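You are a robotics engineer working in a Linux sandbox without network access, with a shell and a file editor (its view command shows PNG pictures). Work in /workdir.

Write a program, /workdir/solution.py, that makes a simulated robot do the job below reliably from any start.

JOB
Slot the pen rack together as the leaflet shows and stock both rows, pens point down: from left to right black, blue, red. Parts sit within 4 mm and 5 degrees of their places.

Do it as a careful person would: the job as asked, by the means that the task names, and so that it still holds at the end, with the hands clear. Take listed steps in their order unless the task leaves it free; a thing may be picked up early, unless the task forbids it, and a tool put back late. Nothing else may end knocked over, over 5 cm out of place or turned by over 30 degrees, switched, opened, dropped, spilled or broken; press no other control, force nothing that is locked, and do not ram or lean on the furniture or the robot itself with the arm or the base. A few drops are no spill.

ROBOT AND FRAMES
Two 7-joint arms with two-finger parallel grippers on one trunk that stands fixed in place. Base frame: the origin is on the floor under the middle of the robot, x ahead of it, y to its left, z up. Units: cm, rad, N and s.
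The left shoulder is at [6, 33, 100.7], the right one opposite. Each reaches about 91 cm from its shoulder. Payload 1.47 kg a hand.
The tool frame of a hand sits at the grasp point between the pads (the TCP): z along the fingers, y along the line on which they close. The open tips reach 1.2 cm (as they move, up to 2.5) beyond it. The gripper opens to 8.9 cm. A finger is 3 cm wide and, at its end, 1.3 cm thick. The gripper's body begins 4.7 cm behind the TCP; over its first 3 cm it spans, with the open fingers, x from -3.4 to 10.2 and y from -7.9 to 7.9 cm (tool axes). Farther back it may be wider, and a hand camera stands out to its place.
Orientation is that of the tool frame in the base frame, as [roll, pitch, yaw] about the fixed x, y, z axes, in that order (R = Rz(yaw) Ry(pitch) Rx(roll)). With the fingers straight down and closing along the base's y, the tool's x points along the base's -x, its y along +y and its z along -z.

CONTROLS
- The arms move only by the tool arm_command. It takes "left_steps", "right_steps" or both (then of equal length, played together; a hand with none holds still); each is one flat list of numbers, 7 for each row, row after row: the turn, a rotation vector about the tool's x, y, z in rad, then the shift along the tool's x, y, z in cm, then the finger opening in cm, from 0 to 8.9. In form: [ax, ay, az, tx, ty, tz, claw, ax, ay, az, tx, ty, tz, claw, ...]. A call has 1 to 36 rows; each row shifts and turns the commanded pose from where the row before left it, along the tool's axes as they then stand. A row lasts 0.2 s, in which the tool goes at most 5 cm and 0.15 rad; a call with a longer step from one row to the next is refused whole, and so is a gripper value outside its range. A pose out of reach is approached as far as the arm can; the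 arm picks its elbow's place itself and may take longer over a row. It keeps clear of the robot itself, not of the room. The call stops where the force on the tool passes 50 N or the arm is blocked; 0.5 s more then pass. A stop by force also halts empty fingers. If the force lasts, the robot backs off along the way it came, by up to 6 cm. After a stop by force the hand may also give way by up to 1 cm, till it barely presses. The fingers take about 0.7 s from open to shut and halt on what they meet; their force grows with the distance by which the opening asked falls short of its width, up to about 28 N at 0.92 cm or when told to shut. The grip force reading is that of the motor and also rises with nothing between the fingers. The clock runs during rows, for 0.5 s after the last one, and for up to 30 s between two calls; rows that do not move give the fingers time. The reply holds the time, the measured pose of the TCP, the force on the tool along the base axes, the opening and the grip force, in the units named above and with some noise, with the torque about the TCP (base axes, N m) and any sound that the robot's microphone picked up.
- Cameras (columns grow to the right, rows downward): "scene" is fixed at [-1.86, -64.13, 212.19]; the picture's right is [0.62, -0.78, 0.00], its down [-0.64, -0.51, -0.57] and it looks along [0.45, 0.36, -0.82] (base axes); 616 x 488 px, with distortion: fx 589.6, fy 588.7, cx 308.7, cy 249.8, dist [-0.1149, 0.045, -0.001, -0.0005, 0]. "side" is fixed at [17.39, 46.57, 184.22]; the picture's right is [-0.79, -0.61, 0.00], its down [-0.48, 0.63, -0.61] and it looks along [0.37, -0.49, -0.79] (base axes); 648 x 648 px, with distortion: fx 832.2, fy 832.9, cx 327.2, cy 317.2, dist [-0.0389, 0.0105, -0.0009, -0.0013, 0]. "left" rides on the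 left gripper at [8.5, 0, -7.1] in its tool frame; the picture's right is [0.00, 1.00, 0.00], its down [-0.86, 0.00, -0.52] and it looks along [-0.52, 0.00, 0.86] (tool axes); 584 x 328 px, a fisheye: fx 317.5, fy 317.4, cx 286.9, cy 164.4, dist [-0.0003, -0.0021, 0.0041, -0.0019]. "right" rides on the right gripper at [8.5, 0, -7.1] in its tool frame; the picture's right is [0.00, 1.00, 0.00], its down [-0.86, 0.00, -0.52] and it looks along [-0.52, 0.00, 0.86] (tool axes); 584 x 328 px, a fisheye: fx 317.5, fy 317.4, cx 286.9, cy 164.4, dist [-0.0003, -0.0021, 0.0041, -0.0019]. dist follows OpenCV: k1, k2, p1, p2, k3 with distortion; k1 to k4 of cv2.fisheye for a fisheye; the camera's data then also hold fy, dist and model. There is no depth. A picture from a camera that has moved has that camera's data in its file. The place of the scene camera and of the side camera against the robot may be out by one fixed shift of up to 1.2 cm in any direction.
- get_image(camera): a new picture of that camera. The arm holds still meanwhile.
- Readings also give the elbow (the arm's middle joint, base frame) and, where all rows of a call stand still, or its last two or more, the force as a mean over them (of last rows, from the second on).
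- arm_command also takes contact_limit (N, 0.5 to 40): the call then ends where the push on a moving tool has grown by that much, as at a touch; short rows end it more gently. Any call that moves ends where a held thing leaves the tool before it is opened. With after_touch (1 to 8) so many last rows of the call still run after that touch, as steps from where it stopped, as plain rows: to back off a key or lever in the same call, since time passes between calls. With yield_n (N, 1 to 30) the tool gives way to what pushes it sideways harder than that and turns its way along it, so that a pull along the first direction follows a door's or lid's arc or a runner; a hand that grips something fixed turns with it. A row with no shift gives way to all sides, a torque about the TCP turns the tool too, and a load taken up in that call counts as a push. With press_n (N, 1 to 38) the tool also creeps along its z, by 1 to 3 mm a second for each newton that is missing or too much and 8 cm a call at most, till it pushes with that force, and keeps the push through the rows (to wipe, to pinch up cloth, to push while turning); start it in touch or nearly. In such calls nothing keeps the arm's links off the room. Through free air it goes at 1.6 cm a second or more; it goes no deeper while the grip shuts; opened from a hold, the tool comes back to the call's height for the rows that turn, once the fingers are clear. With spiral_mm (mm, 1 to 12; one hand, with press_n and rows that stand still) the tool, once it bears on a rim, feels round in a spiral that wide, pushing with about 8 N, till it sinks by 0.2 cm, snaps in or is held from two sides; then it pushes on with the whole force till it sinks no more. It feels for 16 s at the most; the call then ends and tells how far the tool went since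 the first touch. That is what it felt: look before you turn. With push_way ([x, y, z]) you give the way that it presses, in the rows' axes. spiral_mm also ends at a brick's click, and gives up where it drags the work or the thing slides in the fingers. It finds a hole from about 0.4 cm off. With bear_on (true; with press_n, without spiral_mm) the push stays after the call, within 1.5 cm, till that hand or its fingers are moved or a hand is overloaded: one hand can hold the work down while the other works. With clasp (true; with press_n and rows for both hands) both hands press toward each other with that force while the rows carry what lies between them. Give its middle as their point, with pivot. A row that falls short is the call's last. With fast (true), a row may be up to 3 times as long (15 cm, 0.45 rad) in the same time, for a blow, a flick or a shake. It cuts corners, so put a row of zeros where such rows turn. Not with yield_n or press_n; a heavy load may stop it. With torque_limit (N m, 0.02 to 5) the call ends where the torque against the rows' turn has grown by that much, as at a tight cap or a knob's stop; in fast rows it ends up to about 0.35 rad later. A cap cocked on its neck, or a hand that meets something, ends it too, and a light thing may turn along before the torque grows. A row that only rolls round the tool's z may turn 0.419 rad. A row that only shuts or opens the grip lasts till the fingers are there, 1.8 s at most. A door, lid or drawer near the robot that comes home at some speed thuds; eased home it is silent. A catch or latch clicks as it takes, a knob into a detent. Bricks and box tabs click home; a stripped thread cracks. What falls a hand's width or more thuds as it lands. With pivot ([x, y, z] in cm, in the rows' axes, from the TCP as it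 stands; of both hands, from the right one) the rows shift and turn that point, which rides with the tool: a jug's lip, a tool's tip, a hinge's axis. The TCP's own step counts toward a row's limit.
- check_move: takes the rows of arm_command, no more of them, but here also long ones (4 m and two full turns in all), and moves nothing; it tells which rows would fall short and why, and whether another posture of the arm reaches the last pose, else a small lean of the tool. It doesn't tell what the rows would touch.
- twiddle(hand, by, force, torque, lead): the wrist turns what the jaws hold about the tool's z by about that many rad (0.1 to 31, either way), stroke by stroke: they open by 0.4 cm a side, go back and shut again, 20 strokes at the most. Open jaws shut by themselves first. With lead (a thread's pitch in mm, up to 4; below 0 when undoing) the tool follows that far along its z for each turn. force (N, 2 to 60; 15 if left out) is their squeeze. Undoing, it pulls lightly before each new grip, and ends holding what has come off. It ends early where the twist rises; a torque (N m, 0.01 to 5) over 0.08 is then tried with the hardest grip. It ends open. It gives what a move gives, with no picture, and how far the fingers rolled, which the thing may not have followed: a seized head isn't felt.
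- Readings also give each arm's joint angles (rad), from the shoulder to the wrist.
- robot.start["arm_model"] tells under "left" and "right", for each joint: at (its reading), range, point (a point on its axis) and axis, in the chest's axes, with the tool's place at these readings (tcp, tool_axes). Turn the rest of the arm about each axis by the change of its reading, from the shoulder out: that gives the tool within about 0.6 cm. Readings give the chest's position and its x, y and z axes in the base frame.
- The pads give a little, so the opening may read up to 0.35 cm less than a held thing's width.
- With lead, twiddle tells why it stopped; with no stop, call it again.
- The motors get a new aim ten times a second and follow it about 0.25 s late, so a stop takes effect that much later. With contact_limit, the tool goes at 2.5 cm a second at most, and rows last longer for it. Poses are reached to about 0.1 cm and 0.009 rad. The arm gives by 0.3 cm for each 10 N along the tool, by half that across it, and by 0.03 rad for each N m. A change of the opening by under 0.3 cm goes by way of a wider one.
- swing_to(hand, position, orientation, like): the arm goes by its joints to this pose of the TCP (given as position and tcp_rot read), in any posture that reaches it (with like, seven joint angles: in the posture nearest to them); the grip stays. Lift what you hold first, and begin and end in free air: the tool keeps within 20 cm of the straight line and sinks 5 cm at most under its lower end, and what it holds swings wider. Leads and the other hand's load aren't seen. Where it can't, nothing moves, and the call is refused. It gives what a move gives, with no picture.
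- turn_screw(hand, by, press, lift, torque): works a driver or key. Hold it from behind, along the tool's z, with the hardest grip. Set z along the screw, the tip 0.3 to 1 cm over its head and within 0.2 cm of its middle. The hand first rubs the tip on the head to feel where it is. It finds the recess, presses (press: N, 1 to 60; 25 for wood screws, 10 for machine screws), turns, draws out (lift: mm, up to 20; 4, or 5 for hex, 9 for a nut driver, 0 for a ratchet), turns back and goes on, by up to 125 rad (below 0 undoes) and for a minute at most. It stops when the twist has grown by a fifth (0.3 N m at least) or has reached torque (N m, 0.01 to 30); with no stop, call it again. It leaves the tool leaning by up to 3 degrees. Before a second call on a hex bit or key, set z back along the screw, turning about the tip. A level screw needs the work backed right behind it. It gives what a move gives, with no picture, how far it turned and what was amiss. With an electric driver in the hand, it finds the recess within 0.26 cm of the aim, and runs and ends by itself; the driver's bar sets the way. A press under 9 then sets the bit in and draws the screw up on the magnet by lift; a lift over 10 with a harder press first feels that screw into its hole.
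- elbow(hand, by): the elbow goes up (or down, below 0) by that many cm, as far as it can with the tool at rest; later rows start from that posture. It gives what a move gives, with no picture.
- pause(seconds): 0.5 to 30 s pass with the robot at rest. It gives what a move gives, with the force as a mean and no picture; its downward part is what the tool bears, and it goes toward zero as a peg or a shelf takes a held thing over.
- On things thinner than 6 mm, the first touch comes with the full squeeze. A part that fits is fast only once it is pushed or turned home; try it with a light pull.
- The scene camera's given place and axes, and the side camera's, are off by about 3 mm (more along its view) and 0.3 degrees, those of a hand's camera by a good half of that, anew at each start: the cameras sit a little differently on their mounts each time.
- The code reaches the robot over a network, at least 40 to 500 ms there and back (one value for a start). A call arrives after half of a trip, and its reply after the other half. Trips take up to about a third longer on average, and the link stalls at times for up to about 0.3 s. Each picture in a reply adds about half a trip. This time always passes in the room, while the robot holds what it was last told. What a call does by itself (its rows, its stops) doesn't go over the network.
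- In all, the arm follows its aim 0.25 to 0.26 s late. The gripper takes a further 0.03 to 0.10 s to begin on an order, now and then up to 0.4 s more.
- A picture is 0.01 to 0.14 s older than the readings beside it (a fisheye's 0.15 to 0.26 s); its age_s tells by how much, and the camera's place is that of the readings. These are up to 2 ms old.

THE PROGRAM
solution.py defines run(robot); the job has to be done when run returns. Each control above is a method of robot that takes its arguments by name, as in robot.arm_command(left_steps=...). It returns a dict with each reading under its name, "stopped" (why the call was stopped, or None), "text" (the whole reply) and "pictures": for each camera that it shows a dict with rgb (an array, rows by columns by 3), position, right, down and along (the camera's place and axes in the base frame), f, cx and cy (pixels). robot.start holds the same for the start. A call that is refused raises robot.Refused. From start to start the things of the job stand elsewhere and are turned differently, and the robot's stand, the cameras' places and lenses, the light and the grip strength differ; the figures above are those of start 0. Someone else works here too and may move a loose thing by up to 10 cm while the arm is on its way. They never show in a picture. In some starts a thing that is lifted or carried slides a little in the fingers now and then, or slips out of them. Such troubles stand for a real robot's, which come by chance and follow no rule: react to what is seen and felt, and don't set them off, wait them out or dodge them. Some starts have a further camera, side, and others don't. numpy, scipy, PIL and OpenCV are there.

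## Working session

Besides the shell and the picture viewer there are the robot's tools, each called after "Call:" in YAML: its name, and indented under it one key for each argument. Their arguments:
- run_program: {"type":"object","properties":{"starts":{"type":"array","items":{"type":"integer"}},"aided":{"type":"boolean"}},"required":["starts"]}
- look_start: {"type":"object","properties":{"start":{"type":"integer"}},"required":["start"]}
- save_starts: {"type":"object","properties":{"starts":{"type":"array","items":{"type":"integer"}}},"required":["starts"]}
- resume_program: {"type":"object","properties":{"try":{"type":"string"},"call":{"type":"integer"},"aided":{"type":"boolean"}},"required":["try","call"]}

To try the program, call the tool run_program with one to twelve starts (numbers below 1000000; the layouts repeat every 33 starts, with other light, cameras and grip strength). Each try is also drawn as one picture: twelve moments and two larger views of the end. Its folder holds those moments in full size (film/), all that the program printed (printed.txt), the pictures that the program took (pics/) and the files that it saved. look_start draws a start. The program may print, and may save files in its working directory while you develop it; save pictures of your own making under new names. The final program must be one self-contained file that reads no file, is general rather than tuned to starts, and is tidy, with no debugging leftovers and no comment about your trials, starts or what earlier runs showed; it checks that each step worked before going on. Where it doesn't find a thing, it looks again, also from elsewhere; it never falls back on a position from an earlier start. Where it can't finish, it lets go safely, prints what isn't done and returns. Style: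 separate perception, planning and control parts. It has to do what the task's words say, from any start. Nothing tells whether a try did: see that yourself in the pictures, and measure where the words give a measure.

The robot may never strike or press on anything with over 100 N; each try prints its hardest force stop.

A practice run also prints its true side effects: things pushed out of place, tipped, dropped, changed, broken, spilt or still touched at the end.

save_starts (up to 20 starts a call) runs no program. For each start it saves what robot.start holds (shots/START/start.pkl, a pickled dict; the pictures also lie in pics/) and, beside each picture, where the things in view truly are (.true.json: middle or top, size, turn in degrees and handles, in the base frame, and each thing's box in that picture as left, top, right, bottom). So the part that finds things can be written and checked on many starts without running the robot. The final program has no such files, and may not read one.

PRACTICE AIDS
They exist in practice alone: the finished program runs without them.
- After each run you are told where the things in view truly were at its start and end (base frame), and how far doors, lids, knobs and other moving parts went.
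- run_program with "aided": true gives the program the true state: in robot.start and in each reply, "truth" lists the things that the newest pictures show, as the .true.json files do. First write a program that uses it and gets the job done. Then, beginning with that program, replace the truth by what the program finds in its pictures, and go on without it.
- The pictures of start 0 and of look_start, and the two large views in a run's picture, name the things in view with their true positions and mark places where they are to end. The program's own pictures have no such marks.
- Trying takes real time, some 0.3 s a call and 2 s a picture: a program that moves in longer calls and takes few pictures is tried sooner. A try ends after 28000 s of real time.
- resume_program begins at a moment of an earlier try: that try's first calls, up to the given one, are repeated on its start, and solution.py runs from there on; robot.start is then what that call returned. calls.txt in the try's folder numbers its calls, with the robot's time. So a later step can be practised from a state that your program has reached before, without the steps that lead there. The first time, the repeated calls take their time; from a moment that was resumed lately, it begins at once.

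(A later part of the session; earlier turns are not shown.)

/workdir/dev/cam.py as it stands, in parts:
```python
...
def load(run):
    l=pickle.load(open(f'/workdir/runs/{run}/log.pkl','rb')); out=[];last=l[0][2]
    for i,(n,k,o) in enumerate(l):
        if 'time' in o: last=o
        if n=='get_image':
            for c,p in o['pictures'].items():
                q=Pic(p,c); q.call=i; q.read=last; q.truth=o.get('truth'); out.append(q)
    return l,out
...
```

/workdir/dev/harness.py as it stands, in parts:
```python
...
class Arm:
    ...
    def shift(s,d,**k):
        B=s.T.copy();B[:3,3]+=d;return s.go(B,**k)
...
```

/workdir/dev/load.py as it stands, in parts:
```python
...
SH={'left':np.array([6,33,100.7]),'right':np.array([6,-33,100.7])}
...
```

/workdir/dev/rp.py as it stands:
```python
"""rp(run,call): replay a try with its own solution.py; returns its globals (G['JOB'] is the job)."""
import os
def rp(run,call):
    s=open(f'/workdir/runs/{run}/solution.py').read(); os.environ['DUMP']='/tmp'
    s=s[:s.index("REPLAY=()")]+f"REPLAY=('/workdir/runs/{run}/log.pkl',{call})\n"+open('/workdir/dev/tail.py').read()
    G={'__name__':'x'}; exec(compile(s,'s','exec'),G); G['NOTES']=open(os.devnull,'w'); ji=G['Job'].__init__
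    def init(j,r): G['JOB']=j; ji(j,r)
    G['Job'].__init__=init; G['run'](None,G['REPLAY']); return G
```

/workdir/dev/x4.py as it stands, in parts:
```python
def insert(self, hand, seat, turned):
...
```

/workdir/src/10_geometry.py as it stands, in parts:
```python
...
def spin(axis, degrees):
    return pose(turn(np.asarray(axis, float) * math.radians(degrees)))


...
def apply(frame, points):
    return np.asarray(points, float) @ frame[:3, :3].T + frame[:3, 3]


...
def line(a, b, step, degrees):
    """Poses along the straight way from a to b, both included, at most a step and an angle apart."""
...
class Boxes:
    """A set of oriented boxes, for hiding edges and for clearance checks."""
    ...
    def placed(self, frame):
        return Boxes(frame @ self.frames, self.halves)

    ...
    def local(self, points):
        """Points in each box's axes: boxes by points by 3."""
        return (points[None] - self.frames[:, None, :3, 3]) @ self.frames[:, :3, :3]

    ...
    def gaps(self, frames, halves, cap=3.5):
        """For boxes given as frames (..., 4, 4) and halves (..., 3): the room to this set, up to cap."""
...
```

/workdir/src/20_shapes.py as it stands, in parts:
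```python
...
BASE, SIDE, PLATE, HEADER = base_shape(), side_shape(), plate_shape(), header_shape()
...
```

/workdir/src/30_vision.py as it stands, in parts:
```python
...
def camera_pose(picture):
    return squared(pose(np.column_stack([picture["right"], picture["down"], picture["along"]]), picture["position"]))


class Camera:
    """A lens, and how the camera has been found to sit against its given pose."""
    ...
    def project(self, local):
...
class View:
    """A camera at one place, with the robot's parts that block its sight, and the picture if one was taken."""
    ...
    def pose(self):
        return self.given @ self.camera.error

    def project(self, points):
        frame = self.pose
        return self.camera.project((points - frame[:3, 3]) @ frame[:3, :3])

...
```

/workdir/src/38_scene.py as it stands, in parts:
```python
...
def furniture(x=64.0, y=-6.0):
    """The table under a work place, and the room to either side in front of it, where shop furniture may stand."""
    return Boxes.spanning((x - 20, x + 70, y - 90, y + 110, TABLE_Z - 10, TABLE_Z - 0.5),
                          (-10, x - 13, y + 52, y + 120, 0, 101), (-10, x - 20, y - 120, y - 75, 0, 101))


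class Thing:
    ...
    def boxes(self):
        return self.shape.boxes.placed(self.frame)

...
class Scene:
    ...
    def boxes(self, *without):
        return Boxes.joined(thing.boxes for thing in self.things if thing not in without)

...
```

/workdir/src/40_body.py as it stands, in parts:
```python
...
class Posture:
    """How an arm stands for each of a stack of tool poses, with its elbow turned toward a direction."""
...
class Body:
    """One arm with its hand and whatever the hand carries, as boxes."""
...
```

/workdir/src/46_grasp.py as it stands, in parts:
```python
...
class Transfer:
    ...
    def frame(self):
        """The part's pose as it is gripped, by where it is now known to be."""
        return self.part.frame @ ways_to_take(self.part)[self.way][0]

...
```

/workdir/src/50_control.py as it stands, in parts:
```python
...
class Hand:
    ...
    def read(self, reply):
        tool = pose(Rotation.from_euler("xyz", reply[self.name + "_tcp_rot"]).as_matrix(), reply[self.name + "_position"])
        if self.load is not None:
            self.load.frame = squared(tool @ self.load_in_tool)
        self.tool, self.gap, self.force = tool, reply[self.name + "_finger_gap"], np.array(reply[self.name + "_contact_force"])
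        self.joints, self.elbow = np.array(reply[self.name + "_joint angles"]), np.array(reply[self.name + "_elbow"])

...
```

View /workdir/runs/026_start55/film.png

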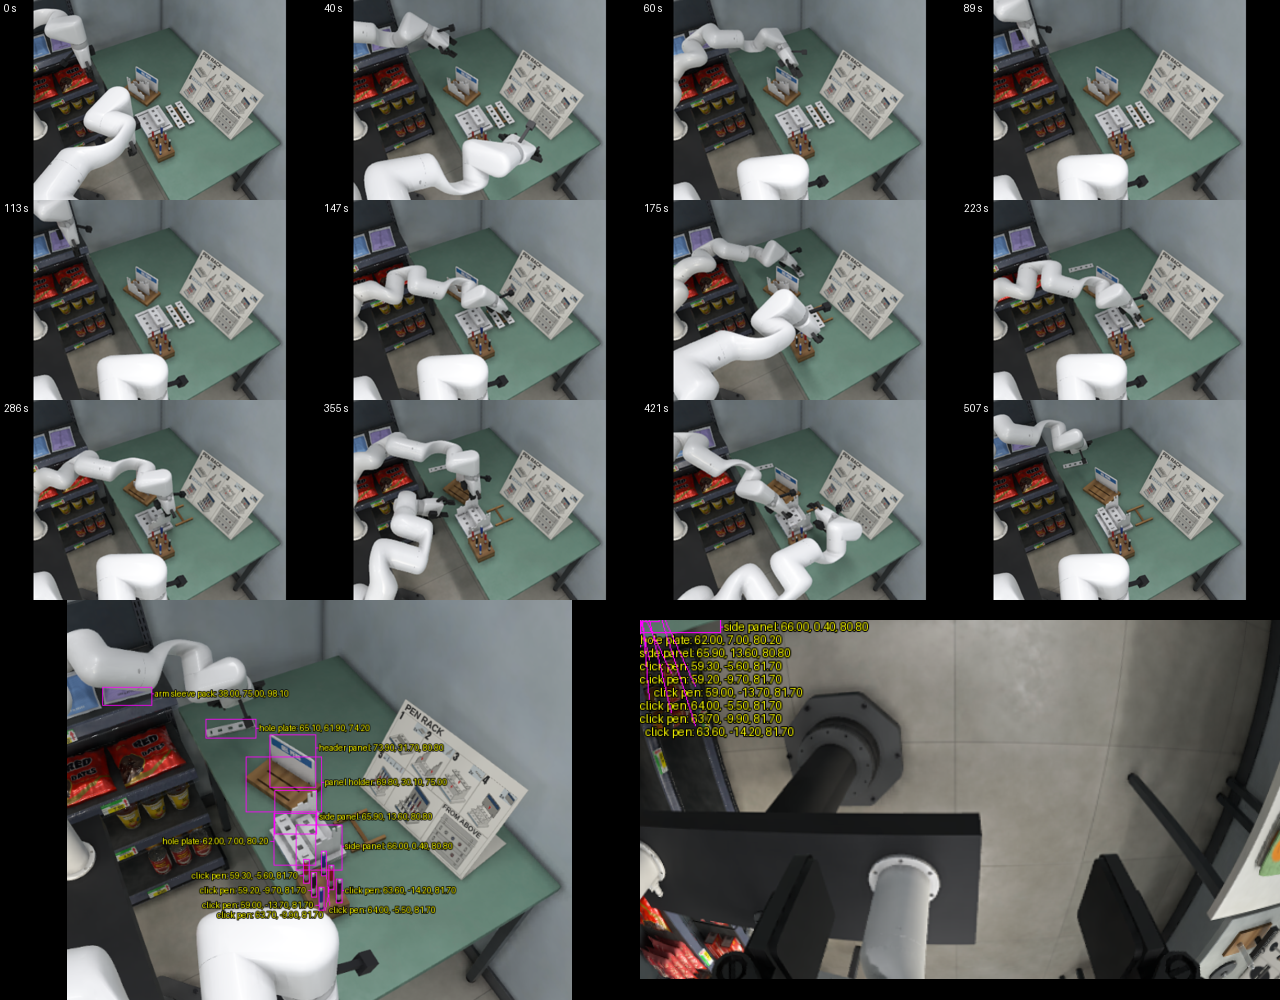

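```bash
cd /workdir && tail -n +331 runs/026_start55/notes.txt | cut -c1-200 | tail -22; cat > /tmp/w1.py <<'E'
import sys; sys.path.insert(0,'/workdir/dev')
from rp import rp
import numpy as np
G=rp('026_start55',78); J=G['JOB']; h=J.arms.hands[0]
b=h.boxes(); print(h.joints,h.elbow)
for t in J.scene.things:
    if t is h.load: continue
    print(t.name, np.round(t.frame[:3,3],1), np.round(t.boxes.gaps(b.frames,b.halves,cap=12),1))
print(np.round(b.frames[-4:,:3,3],1))
print(np.round(J.scene.furniture.gaps(b.frames,b.halves,cap=12),1))
E
python3 /tmp/w1.py; python3 - <<'E'
import cv2
a=cv2.imread('/workdir/runs/026_start55/film/06_175s.png'); print(a.shape)
cv2.imwrite('/workdir/v/a.png',cv2.resize(a,None,fx=2,fy=2))
E
```

```text
[270 475s] measure pen [59.28 -5.36 74.62  0.42 -0.02 -2.74] d [ 0.05 -0.01 -0.04  0.27 -0.01 -0.  ] 201 320 0.62
[270 475s] measure pen [59.13 -9.46 74.64  0.82 -0.09 -2.74] d [ 0.04  0.1   0.01  0.74  0.08 -0.  ] 169 255 0.65
[270 475s] measure pen [ 58.69 -13.74  74.52   0.17   0.69  -2.74] d [-0.09 -0.01 -0.11  0.29  0.43  0.  ] 102 147 0.67
[270 475s] measure pen [64.   -5.67 74.63 -0.18  0.13 -2.74] d [-0.02 -0.12 -0.03 -0.32  0.27  0.  ] 224 301 0.73
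[270 475s] measure pen [63.63 -9.69 74.58  0.6   1.03 -2.74] d [-0.18  0.06 -0.05  0.48  0.97 -0.  ] 123 218 0.55
[270 475s] measure pen [ 63.4  -14.05  74.6    0.07   1.12  -2.74] d [-0.21 -0.09 -0.04 -0.07  1.09 -0.  ] 123 155 0.77
[270 475s] measure hole plate [61.98  6.96 80.26 -0.25  1.08  0.26] d [-0.01 -0.05  0.01 -0.33  0.95  0.13] 603 657 0.91
[270 475s] HOME front hole plate True [-0.01 -0.07  0.04] [-0.24  1.09  0.26]
[270 475s] measure side panel [65.97  0.41 74.7   0.03 -0.12 -0.35] d [ 0.01 -0.01  0.16  0.02 -0.16 -0.14] 294 420 0.69
[270 475s] HOME right side panel True [ 0.03 -0.01  0.11] [ 0.05 -0.11 -0.35]
[270 475s] measure side panel [65.91 13.63 74.55 -0.13 -0.14 -0.21] d [ 0.01 -0.09 -0.05 -0.59 -0.12 -0.45] 267 333 0.79
[270 475s] HOME left side panel True [-0.03 -0.01 -0.04] [-0.12 -0.13 -0.21]
[270 475s] seek hole plate None 4 (array([65.02, 61.91, 74.36, -0.18,  1.56, 79.72]), np.int64(152), 161, np.float64(0.92))
[272 499s] trim [ 0.1  -0.18  0.18] [-0.09  0.17 -0.11]
[272 499s] r travel 1 [ 41.1  -42.18 111.18 179.91   0.17  -0.11] q [-0.32 -0.38  0.05  2.    0.02  1.52 -0.27]
[274 502s] trim [-0.24 -0.03 -0.16] [ 0.11 -0.17 -0.  ]
[274 502s] l travel 1 [  69.03   62.76   94.31 -164.38  -14.9     9.11] q [-0.07  0.62 -0.43  1.42  0.06  0.83 -0.23]
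[277 507s] trim [0.29 0.05 0.21] [ 0.19  0.2  -0.18]
[277 507s] l travel 1 [  65.82   50.02   94.99 -168.79   36.1   -90.81] q [ 0.15  0.36 -0.3   1.8  -0.68  0.81 -1.34]
(400, 640, 3)Traceback (most recent call last):
  File "/tmp/w1.py", line 4, in <module>
    G=rp('026_start55',78); J=G['JOB']; h=J.arms.hands[0]
  File "/workdir/dev/rp.py", line 8, in rp
    G['Job'].__init__=init; G['run'](None,G['REPLAY']); return G
                            ~~~~~~~~^^^^^^^^^^^^^^^^^^
  File "s", line 2731, in run
  File "s", line 2672, in __init__
FileNotFoundError: [Errno 2] No such file or directory: '/workdir/runs/026_start55/log.pkl'
```

```bash
cd /workdir && cat > /tmp/w1.py <<'E'
exec(open('/workdir/dev/load.py').read())
tool=pose(Rotation.from_euler('xyz',[179.5,-35.5,0.3],degrees=True).as_matrix(),(87.23,44.15,77.27))
b=Body(SH['left'],5.76).boxes(tool,SH['left']+Z)
H=HEADER.boxes.placed(shift(73.93,31.77,74.59)@spin(Z,21.35)@spin(Y,3.3))
print(H.gaps(b.frames,b.halves,cap=12)); print(b.frames[-4:,:3,3], b.halves[-4:])
for x in (-4.5,0):
  for a in (90,-90):
    S=SIDE.boxes.placed(shift(69.74,30.16,74)@spin(Z,21.35)@shift(x,0,.6)@spin(Z,a)); print(S.gaps(b.frames,b.halves,cap=12)[-4:])
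E
python3 /tmp/w1.py; grep -n "measure header\|measure panel holder\|slot" runs/026_start55/notes.txt | cut -c1-170 | head -24; grep -l "leant" runs/*/notes.txt | head -20; grep -h "leant" runs/*/notes.txt | cut -c1-200 | head -20
```

```text
[12 12 12 12  6  9  2 10  1  1  2  2 12]
[[ 74.16  44.28  95.59]
 [ 69.98  42.98  95.31]
 [ 54.1   39.82 102.43]
 [ 25.26  35.73 104.61]] [[ 4.7  4.7  7.8]
 [ 8.   6.   4.8]
 [ 5.5  6.  20. ]
 [ 6.5  6.5 15. ]]
[10  4  2 12]
[11  6  5 12]
[ 6  0  0 12]
[ 8  5  5 12]
19:[16 22s] slot header [73.96 31.7  74.55  0.07  3.3  21.41] 227 286 0.78
20:[16 22s] slot side panel [ 65.59  28.41  74.55  -0.08  -0.05 111.61] 172 220 0.76
21:[16 22s] slot side panel [ 69.78  30.05  74.54  -0.08   0.03 -69.06] 140 169 0.8
52:[47 100s] slot header [73.98 31.76 74.64  0.07  3.35 21.4 ] 391 511 0.76
53:[47 100s] slot side panel [ 69.79  30.13  74.64  -0.04   0.13 -68.71] 360 463 0.77
54:[47 100s] slot side panel [ 65.59  28.53  74.57  -0.1    0.12 111.2 ] 345 488 0.7
55:[47 100s] measure panel holder [69.78 30.13 74.    0.01  0.01 21.32] d [ 0.04  0.06  0.07 -0.04 -0.   -0.06] 1411 1807 0.78
101:[86 177s] measure panel holder [69.82 30.05 74.    0.   -0.   21.25] d [ 0.   -0.09 -0.   -0.01 -0.01 -0.07] 224 293 0.75
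144:[126 261s] measure panel holder [69.77 30.05 73.98  0.35 -0.13 21.27] d [-0.05  0.02 -0.02  0.35 -0.13  0.01] 244 350 0.69
148:[130 269s] measure panel holder [69.79 30.08 74.02 -0.01  0.   21.25] d [ 0.03  0.02  0.03 -0.36  0.14 -0.02] 448 634 0.7
194:[168 327s] measure panel holder [69.77 30.09 73.99  0.   -0.   21.34] d [-0.02  0.02 -0.03  0.01 -0.    0.09] 195 339 0.57
198:[172 332s] measure panel holder [69.77 30.1  73.99  0.02 -0.   21.34] d [ 0.01  0.01  0.01  0.01 -0.    0.  ] 367 593 0.61
327:[270 475s] measure panel holder [69.74 30.16 73.99  0.02  0.01 21.36] d [-0.01  0.07  0.    0.01  0.01  0.02] 336 478 0.7
330:[270 475s] measure header [73.93 31.77 74.59  0.02 -0.15 21.35] d [-0.05 -0.08 -0.11 -0.02 -3.49 -0.02] 204 236 0.85
runs/017_start4/notes.txt
runs/026_start55/notes.txt
[72 135s] l arm_c {} [81.71 47.34 81.18] F [ 0.9 -0.3  0.4] gap 5.77 the left forearm leant on something, up to 21 N | stops so far: 1 | stopped in row 32 (left hand): the arm was blocked (forearm on 
[78 170s] l arm_c {'contact_limit': 3.0} [87.23 44.15 77.27] F [-0.2 -0.3 -0.4] gap 5.76 the left wrist leant on something, up to 13 N
[79 172s] l arm_c {'contact_limit': 8.0} [86.91 43.96 77.42] F [-0.6 -0.1 -0.9] gap 5.76 the left wrist leant on something, up to 13 N
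```

View /workdir/v/a.png

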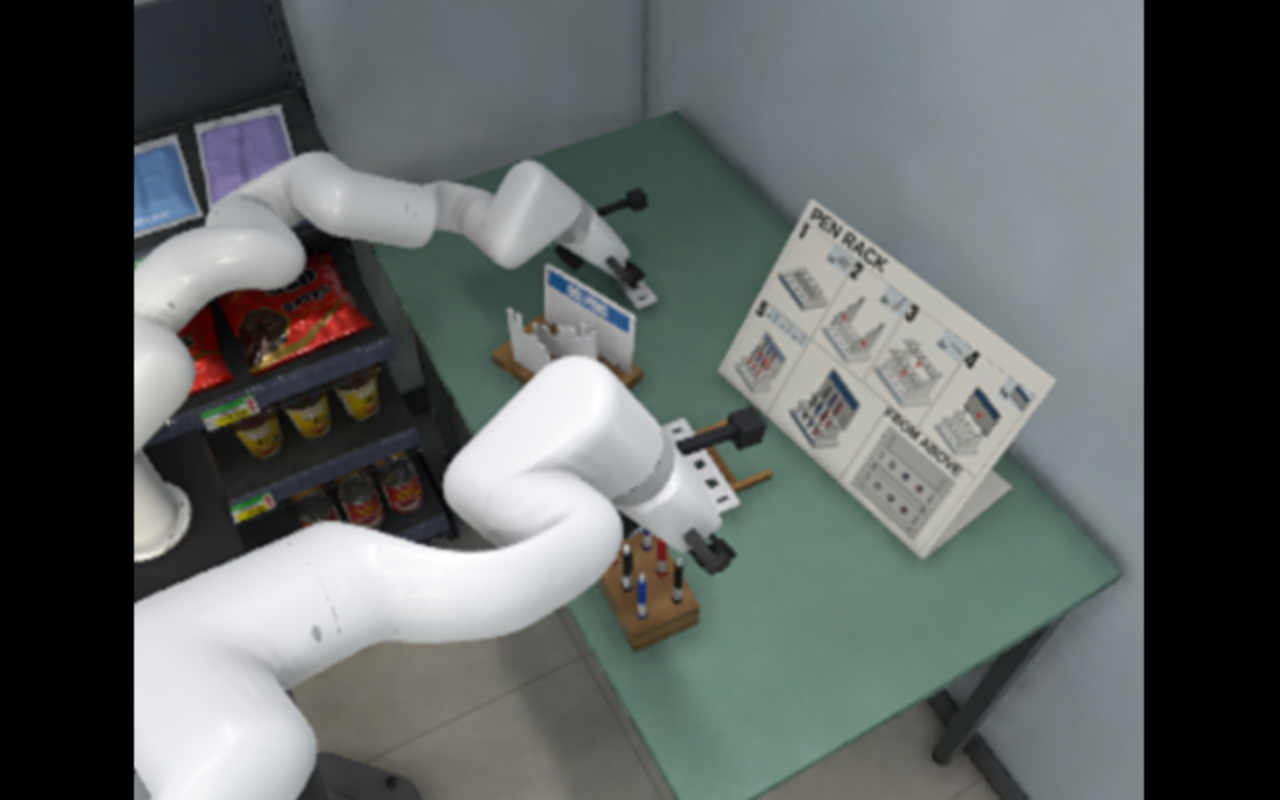

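```bash
cd /workdir && sed -i 's/cap=12/cap=12.0/g' /tmp/w1.py && cat >> /tmp/w1.py <<'E'
print('true poses')
for F in (shift(65.59,28.53,74.6)@spin(Z,111.2),shift(69.79,30.13,74.6)@spin(Z,-68.7)):
    print(SIDE.boxes.placed(F).gaps(b.frames,b.halves,cap=12.0)[-4:], apply(F,[(6.45,0,12.4),(3.93,0,12.4)]))
    print(b.local(apply(F,[(6.45,0,12.4),(3.93,0,12.4)]))[-3:-1])
print(b.local(apply(shift(73.93,31.77,74.59)@spin(Z,21.35)@spin(Y,3.3),[(0,8.6,12.3)]))[-4:-1])
P=Posture(SH['left'],tool[None]); print(P.flex,P.twist,P.roll,P.spare)
E
python3 /tmp/w1.py; python3 -c "
import pickle
s=pickle.load(open('/workdir/shots/0/start.pkl','rb')); print(s['arm_model']['left'])"
```

```text
[12.   12.   12.   12.    6.4   9.99  2.61 10.61  1.97  1.99  2.6   2.68 12.  ]
[[ 74.16  44.28  95.59]
 [ 69.98  42.98  95.31]
 [ 54.1   39.82 102.43]
 [ 25.26  35.73 104.61]] [[ 4.7  4.7  7.8]
 [ 8.   6.   4.8]
 [ 5.5  6.  20. ]
 [ 6.5  6.5 15. ]]
[10.11  4.41  2.29 12.  ]
[11.78  6.61  5.91 12.  ]
[ 6.36  0.88 -0.34 12.  ]
[ 8.52  5.46  5.39 12.  ]
true poses
[10.06  4.36  2.26 12.  ] [[63.26 34.54 87.  ]
 [64.17 32.19 87.  ]]
[[[-12.57   4.34   2.91]
  [-12.69   6.8    3.45]]

 [[ -7.86   6.51  15.68]
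  [ -7.53   8.97  16.14]]]
[ 8.55  5.51  5.43 12.  ] [[72.13 24.12 87.  ]
 [71.22 26.47 87.  ]]
[[[-9.39 16.59  8.13]
  [-9.27 14.13  7.58]]

 [[-3.65 18.08 21.67]
  [-3.99 15.63 21.2 ]]]
[[[-7.28  4.18  5.55]]

 [[-4.47  1.44  7.75]]

 [[-2.86  2.23 23.03]]]
[0.36] [-0.25] [-0.35] [2.76]
{'at': [-0.5983, -0.26267, -0.02618, 1.96995, -0.00681, 1.43431, 2.51903], 'range': [[-3.05433, 3.05433], [-2.02458, 2.05949], [-3.05433, 3.05433], [-0.05236, 3.15905], [-3.05433, 3.05433], [-1.65806, 3.10669], [-3.05433, 3.05433]], 'point': [[6.0, 33.0, 0.0], [6.0, 33.0, 0.0], [-0.29, 28.71, 28.29], [3.82, 31.68, 29.66], [32.21, 52.13, 32.68], [32.21, 52.13, 32.68], [38.39, 56.56, 22.98]], 'axis': [[0.0, 0.0, -1.0], [-0.5632, 0.8263, 0.0], [0.2146, 0.1463, -0.9657], [-0.5839, 0.8118, -0.0068], [-0.8048, -0.5777, 0.136], [-0.5831, 0.8124, 0.0], [0.0, 0.0, 1.0]], 'slides': [False, False, False, False, False, False, False], 'tcp': [38.39, 56.56, 8.0], 'tool_axes': [[-1.0, 0.0, 0.0], [0.0, 1.0, 0.0], [0.0, 0.0, -1.0]]}
```

```bash
cd /workdir && ls runs/026_start55/pics | head -5; ls runs/026_start55/pics | grep -c . ; ls runs/026_start55/pics | grep -i "scene\|side" | head; ls runs/026_start55/pics | sed -n 30,60p | tr '\n' ' '; sed -n 1,75p src/30_vision.py
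```

```text
000_left.json
000_left.png
000_right.json
000_right.png
000_scene.json
170
000_scene.json
000_scene.png
000_side.json
000_side.png
055_left.png 060_left.json 060_left.png 068_right.json 068_right.png 072_right.json 072_right.png 080_left.json 080_left.png 084_left.json 084_left.png 093_left.json 093_left.png 097_left.json 097_left.png 101_left.json 101_left.png 105_right.json 105_right.png 108_right.json 108_right.png 114_left.json 114_left.png 121_left.json 121_left.png 128_left.json 128_left.png 132_left.json 132_left.png 140_left.json 140_left.png # ======================================================================
# Perception: pictures and model fitting
# ======================================================================

LABELS = {"table": 0, "white": 1, "wood": 2}
PIXEL_NOISE = 0.5                            # of one edge sample, allowing for errors that neighbours share
FAINTEST = 6.0                               # the weakest change of colour across a pixel that counts as an edge
SHAPE_NOISE = 0.02                           # how far a real edge may lie from that of its shape
MOUNT_SPREAD = np.array([0.2, 0.2, 0.3, 0.003, 0.003, 0.003])


def camera_pose(picture):
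    return squared(pose(np.column_stack([picture["right"], picture["down"], picture["along"]]), picture["position"]))


class Camera:
    """A lens, and how the camera has been found to sit against its given pose."""

    def __init__(self, picture):
        self.focal = np.array([picture["f"], picture.get("fy", picture["f"])])
        self.centre = np.array([picture["cx"], picture["cy"]])
        self.size = np.array(np.shape(picture["rgb"])[1::-1])
        self.fisheye = picture.get("model") == "fisheye"
        self.dist = np.concatenate([np.ravel(picture.get("dist", [])), np.zeros(5)])
        self.error, self.gains = np.eye(4), None

    def develop(self, rgb):
        """A picture smoothed, and scaled so that the brightest things in the camera's first one are white."""
        image = cv2.GaussianBlur(np.asarray(rgb, np.float32), (0, 0), 0.6)
        if self.gains is None:
            darkest = image.min(2)
            self.gains = 200 / image[darkest >= np.percentile(darkest, 98)].mean(0)
        return image * self.gains

    def project(self, local):
        x, y, z, k = local[..., 0], local[..., 1], local[..., 2], self.dist
        if self.fisheye:
            radius = np.hypot(x, y) + 1e-12
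            angle = np.minimum(np.arctan2(radius, z), 1.4)
            a2 = angle * angle
            scale = angle * (1 + a2 * (k[0] + a2 * (k[1] + a2 * (k[2] + a2 * k[3])))) / radius
            u, v = x * scale, y * scale
        else:
            x, y = x / np.maximum(z, 1e-3), y / np.maximum(z, 1e-3)
            r2 = np.minimum(x * x + y * y, 1.0)
            scale = 1 + r2 * (k[0] + r2 * (k[1] + r2 * k[4]))
            u = x * scale + 2 * k[2] * x * y + k[3] * (r2 + 2 * x * x)
            v = y * scale + k[2] * (r2 + 2 * y * y) + 2 * k[3] * x * y
        return np.stack([u, v], -1) * self.focal + self.centre

    def rays(self):
        """The direction in which each pixel looks."""
        pixels = np.stack(np.meshgrid(*map(np.arange, self.size)), -1)
        spread = (pixels - self.centre) / self.focal
        for _ in range(3):
            angle = np.linalg.norm(spread, axis=2, keepdims=True)
            rays = np.dstack([spread * np.sinc(angle / math.pi), np.cos(angle)])
            spread += (pixels - self.project(rays)) / self.focal
        return rays


class View:
    """A camera at one place, with the robot's parts that block its sight, and the picture if one was taken."""

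    def __init__(self, camera, given, blocked, rgb=None):
        self.camera, self.given, self.blocked = camera, given, blocked
        self.image = None if rgb is None else camera.develop(rgb)

    @property
    def pose(self):
        return self.given @ self.camera.error

    def project(self, points):
        frame = self.pose
        return self.camera.project((points - frame[:3, 3]) @ frame[:3, :3])
```

```bash
cd /workdir && cat > /tmp/w2.py <<'E'
exec(open('/workdir/dev/load.py').read())
j=json.load(open('/workdir/runs/026_start55/pics/000_scene.json')); im0=cv2.imread('/workdir/runs/026_start55/pics/000_scene.png'); j['rgb']=im0
c=Camera(j); v=View(c,camera_pose(j),Boxes())
a=cv2.imread('/workdir/runs/026_start55/film/06_175s.png'); H,W=im0.shape[:2]; s=400/H; x0=(640-W*s)/2; K=6
a=cv2.resize(a,None,fx=K,fy=K,interpolation=cv2.INTER_CUBIC); clean=a.copy()
def px(p): u=(v.project(np.array(p,float))+.5)*s; u[...,0]+=x0; return (u*K).round().astype(int)
tool=pose(Rotation.from_euler('xyz',[179.5,-35.5,0.3],degrees=True).as_matrix(),(86.91,43.96,77.42))
b=Body(SH['left'],5.76).boxes(tool,SH['left']+Z)
def draw(B,col):
  for F,h in zip(B.frames,B.halves):
    C=np.array(list(itertools.product((-1,1),repeat=3))); U=px(apply(F,C*h))
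    for i in range(8):
        for k in range(i):
            if abs(C[i]-C[k]).sum()==2: cv2.line(a,tuple(U[i]),tuple(U[k]),col,1,cv2.LINE_AA)
draw(Boxes(b.frames[-4:-3],b.halves[-4:-3]),(0,0,255)); draw(Boxes(b.frames[-3:-2],b.halves[-3:-2]),(255,0,0)); draw(Boxes(b.frames[-2:-1],b.halves[-2:-1]),(0,160,255))
draw(HEADER.boxes.placed(shift(73.93,31.77,74.59)@spin(Z,21.35)),(0,255,255))
cv2.imwrite('/workdir/v/a.png',np.hstack([a[350:1100,1000:2000],clean[350:1100,1000:2000]]))
E
python3 /tmp/w2.py
```

```text
(no output)
```

View /workdir/v/a.png

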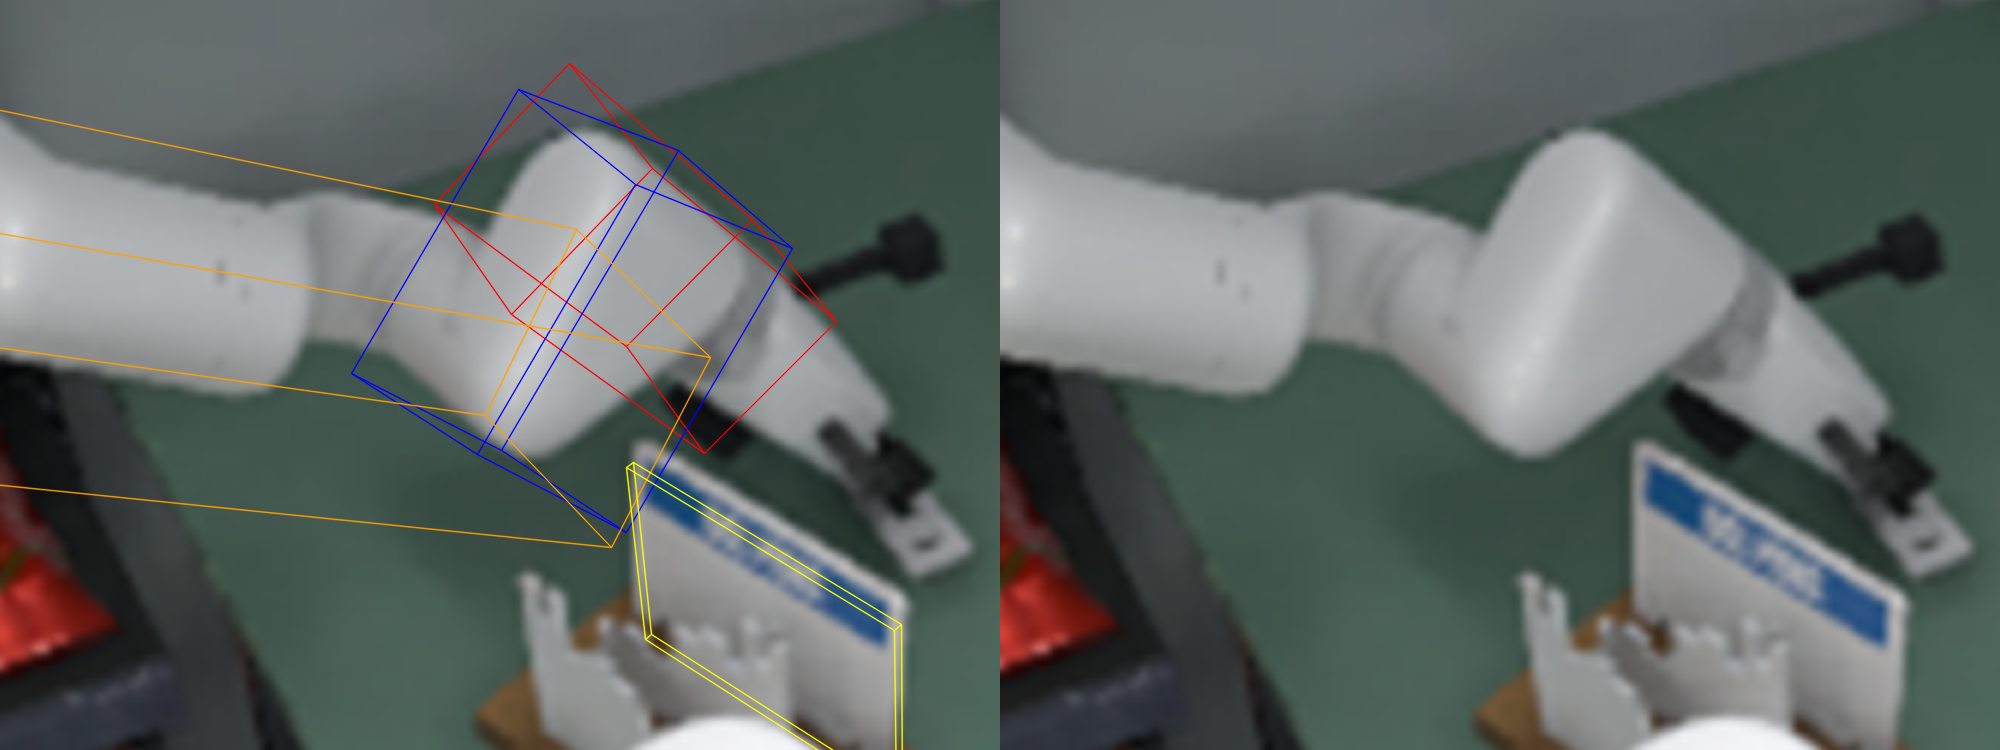

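```bash
cd /workdir && sed -n 75,261p src/30_vision.py
```

```text
        return self.camera.project((points - frame[:3, 3]) @ frame[:3, :3])

    def sees(self, points, others):
        """Which points lie in the picture with nothing before them."""
        pixels = self.project(points)
        result = ((pixels >= 4) & (pixels <= self.camera.size - 5)).all(-1)
        result[result] = ~Boxes.joined([others, self.blocked]).hides(points[result], self.pose[:3, 3])
        return result

    def colours(self, pixels):
        """Colours at pixel positions given in an array of shape (n, m, 2)."""
        return cv2.remap(self.image, pixels.astype(np.float32), None, cv2.INTER_LINEAR, borderMode=cv2.BORDER_REPLICATE)


def label(colours):
    """How much each colour looks like the green table, a white part or wood, from 0 to 1."""
    red, green, blue = np.moveaxis(np.log(colours + 4), -1, 0)
    greenish = np.clip((green - (red + blue) / 2 - 0.05) / 0.08, 0, 1)
    warm, cold = np.clip((red - blue - 0.25) / 0.2, 0, 1), np.clip((blue - red - 0.3) / 0.2, 0, 1)
    bright = np.clip((colours[..., 1] - 45) / 30, 0, 1)
    brown = np.clip((red - green - 0.04) / 0.08, 0, 1) * (red - blue > 0.12)
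    wood = np.maximum(warm, brown) * (red - green < 0.75) * np.clip((colours[..., 0] - 25) / 20, 0, 1)
    return np.stack([greenish * (1 - warm) * (1 - cold), (1 - greenish) * (1 - warm) * (1 - cold) * bright, wood], -1)


def tinted(colours, name):
    """Which colours pass for white or for one of the pens' colours."""
    if name == "white":
        return label(colours)[..., LABELS["white"]]
    red, green, blue = np.moveaxis(colours + 8, -1, 0)
    reddish, bluish = red > 1.75 * green, blue > 1.3 * np.maximum(red, green)
    return {"red": reddish, "blue": bluish & ~reddish, "black": (colours.max(-1) < 57) & ~reddish & ~bluish}[name]


class Outline:
    """The edge samples of a thing that one view can measure, and where the picture really has them.

    Samples that only just peep out from behind something else are left out.
    """

    def __init__(self, view, shape, frame, others, stride=1):
        self.view, self.colour, others = view, shape.colour, others.grown(0.12)
        eye = apply(inverse(frame), view.pose[:3, 3])
        points, along, inward, contour, across = (values[::stride] for values in shape.edges(eye))
        hiding = Boxes.joined([others, shape.boxes.placed(frame)]) if isinstance(shape, Shape) else others
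        seen = view.sees(apply(frame, points), hiding)
        points, along, inward, contour, across = (values[seen] for values in (points, along, inward, contour, across))
        pixels, ahead, within, beside = view.project(apply(frame, points + np.stack([0 * along, 0.1 * along, 0.1 * inward, across])))
        tangent = unit(ahead - pixels)
        normal = tangent[:, ::-1] * [1, -1]
        normal *= np.where(dot(within - pixels, normal) > 0, -1, 1)      # out of the thing
        width = abs(dot(beside - pixels, normal))[:, 0]
        blurred = (width > 0.6) & (width < 4)           # two edges too close to tell apart
        keep = (contour | ~blurred) & (np.linalg.norm(ahead - pixels, axis=1) > 0.25)
        self.points, self.pixels, self.tangent, self.normal = points[keep], pixels[keep], tangent[keep], normal[keep]
        zoom = view.camera.focal[0] / np.linalg.norm(eye - points, axis=1)
        self.weight = (np.where(blurred, 0.15, np.where(contour, 1.0, 0.6)) / (PIXEL_NOISE ** 2 + (SHAPE_NOISE * zoom) ** 2))[keep]
        self.leeway = np.maximum(np.where(blurred, 1.6, 0.9), 2.5 * SHAPE_NOISE * zoom)[keep]
        self.contour, self.found = contour[keep], np.ones(len(self.points), bool)

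    def plausible(self, profile):
        """Along each sample's line of colours: where an edge would have the thing on its inner side."""
        if self.colour == "wood":
            redness = np.log((profile[..., 0] + 4) / (profile[..., 1] + 4))
            inner, outer = redness[:, :-10], redness[:, 10:]
            return np.where(self.contour[:, None], (inner - outer > 0.08) & (inner > -0.08), np.minimum(inner, outer) > 0.05)
        table, white, wood = np.moveaxis(label(profile), -1, 0)
        own, foreign = (white, table + wood + (profile.max(2) < 30)) if self.colour == "white" else (1 - table, 0 * table)
        return ((own[:, 10:] - own[:, :-10]) * self.contour[:, None] < 0.4) & (foreign[:, :-10] < 0.9)

    def search(self, reach):
        """Move each sample to the best edge of its direction within reach pixels."""
        if not len(self.points):
            return self
        steps = np.arange(-reach - 1.5, reach + 1.51, 0.25)
        line = self.pixels[:, None] + steps[:, None] * self.normal[:, None]
        before, middle, after = (self.view.colours(line + k * self.tangent[:, None]) for k in (-1, 0, 1))
        profile = (before + middle + after) / 3
        strength = np.linalg.norm(profile[:, 6:-2] - profile[:, 2:-6], axis=2)
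        crosswise = np.linalg.norm(after - before, axis=2)[:, 5:-5] / 2
        inner, steps = strength[:, 1:-1], steps[4:-4]
        peak = (inner >= strength[:, 2:]) & (inner > strength[:, :-2]) & (inner > np.maximum(FAINTEST, 1.8 * crosswise))
        merit = np.where(peak & self.plausible(profile), np.sqrt(inner) * np.exp(-1.1 * (steps[1:-1] / reach) ** 2), 0)
        rough = steps[merit.argmax(1) + 1]
        mass = np.exp(-0.5 * (steps - rough[:, None]) ** 2) * strength ** 2
        fine = (mass * steps).sum(1) / np.maximum(mass.sum(1), 1e-9)
        self.pixels = self.pixels + (rough + np.clip(1.5 * (fine - rough), -0.4, 0.4))[:, None] * self.normal
        self.found = merit.max(1) > 0
        return self

    def linearise(self, frame):
        """World points, their misses in pixels across the edge, and how these change as the points shift."""
        world = apply(frame, self.points)
        pixels = self.view.project(world + np.vstack([np.zeros(3), 0.01 * np.eye(3)])[:, None])
        return world, dot(pixels[0] - self.pixels, self.normal)[:, 0], dot(pixels[1:] - pixels[0], self.normal)[..., 0].T / 0.01


class Group:
    """Shapes that move as one, each with its pose in the axes of the group."""

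    def __init__(self, members):
        self.members = members
        self.boxes = Boxes.joined(shape.boxes.placed(offset) for shape, offset in members)


def outlines_of(view, shape, frame, others):
    """The outline of a shape, or the outlines of a group's members in the axes of the group."""
    if not isinstance(shape, Group):
        return [Outline(view, shape, frame, others)]
    filled, outlines = [member.boxes.placed(frame @ offset) for member, offset in shape.members], []
    for index, (member, offset) in enumerate(shape.members):
        outlines.append(Outline(view, member, frame @ offset, Boxes.joined([others] + filled[:index] + filled[index + 1:])))
        outlines[-1].points = apply(offset, outlines[-1].points)
    return outlines


def twist_slopes(world, slopes, axes):
    """Slopes against a small motion of the points in the given axes."""
    local = slopes @ axes[:3, :3]
    return np.hstack([local, np.cross(apply(inverse(axes), world), local)])


def add_misses(information, pull, outline, misses, rows, scale):
    """Add an outline to the normal equations; samples that miss by more than the scale count less."""
    weights = outline.weight * outline.found / (1 + (misses / scale) ** 2)
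    return information + rows.T @ (rows * weights[:, None]), pull + rows.T @ (weights * misses)


class Fit:
    """The pose at which the edges of a shape, or of a group, best meet those in the pictures.

    The pose may leave the guess by about the spread: shifts in cm and turns in rad, in the given axes.
    """

    def __init__(self, shape, guess, views, spread, others=Boxes(), axes=None, reaches=(6, 3, 2), start=None):
        axes, state = guess if axes is None else axes, np.zeros(6) if start is None else start
        self.frame = axes @ as_frame(state) @ inverse(axes) @ guess
        for reach in reaches:
            self.outlines = [outline.search(reach) for view in views for outline in outlines_of(view, shape, self.frame, others)]
            for scale in (reach / 2, reach / 4, max(0.4, reach / 6)):
                equations, self.misses = (np.diag(spread ** -2.0), state / spread ** 2), []
                for outline in self.outlines:
                    world, misses, slopes = outline.linearise(self.frame)
                    equations = add_misses(*equations, outline, misses, twist_slopes(world, slopes, axes @ as_frame(state)), scale)
                    self.misses.append(misses)
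                state = state - np.linalg.solve(*equations)
                self.frame = squared(axes @ as_frame(state) @ inverse(axes) @ guess)
        self.hits = sum((outline.found & (abs(misses) < outline.leeway)).sum() for outline, misses in zip(self.outlines, self.misses))
        self.count = sum(len(outline.points) for outline in self.outlines)
        self.support, self.evidence = self.hits / (self.count + 5.0), self.hits - 0.45 * self.count


def fit_mounts(shapes, guesses, views, spread, others):
    """Correct how the cameras sit on their mounts, along with the poses of some shapes that others may hide; returns these poses."""
    cameras, frames = list({view.camera: 0 for view in views}), guesses
    prior = np.concatenate([spread] * len(shapes) + [MOUNT_SPREAD] * len(cameras)) ** -2.0
    state = np.array([np.zeros(6)] * len(shapes) + [as_twist(camera.error) for camera in cameras])
    for reach in (6, 3, 2):
        outlines = [[Outline(view, *entry).search(reach) for view in views] for entry in zip(shapes, frames, others)]
        for scale in (reach / 2, reach / 4, max(0.4, reach / 6)):
            equations = np.diag(prior), prior * state.ravel()
            for index, frame in enumerate(frames):
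                for outline in outlines[index]:
                    world, misses, slopes = outline.linearise(frame)
                    rows = np.zeros((len(world), *state.shape))
                    rows[:, index] = twist_slopes(world, slopes, frame)
                    rows[:, len(shapes) + cameras.index(outline.view.camera)] = -twist_slopes(world, slopes, outline.view.pose)
                    equations = add_misses(*equations, outline, misses, rows.reshape(-1, state.size), scale)
            state = state - np.linalg.solve(*equations).reshape(state.shape)
            frames = [guess @ as_frame(twist) for guess, twist in zip(guesses, state)]
            for camera, twist in zip(cameras, state[len(shapes):]):
                camera.error = as_frame(twist)
    return frames


def best_of(fits):
    return max(fits, key=lambda fit: fit.evidence, default=None)


def search_fit(shape, guess, views, spread, others, axes=None, enough=0.8, first=None):
    """A fit from the guess or from a first offset to it; where that is poor, the best of those from around the guess."""
    best = Fit(shape, guess, views, spread, others, axes, start=first)
    loose = spread * (spread > [0.22, 0.22, 0.22, 0.025, 0.025, 0.025])
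    for start in (sign * step for step in np.diag(loose) if step.any() for sign in (1, -1)):
        if best.support < enough:
            best = best_of([best, Fit(shape, guess, views, spread, others, axes, reaches=(9, 5, 3, 2), start=start)])
    return best
```

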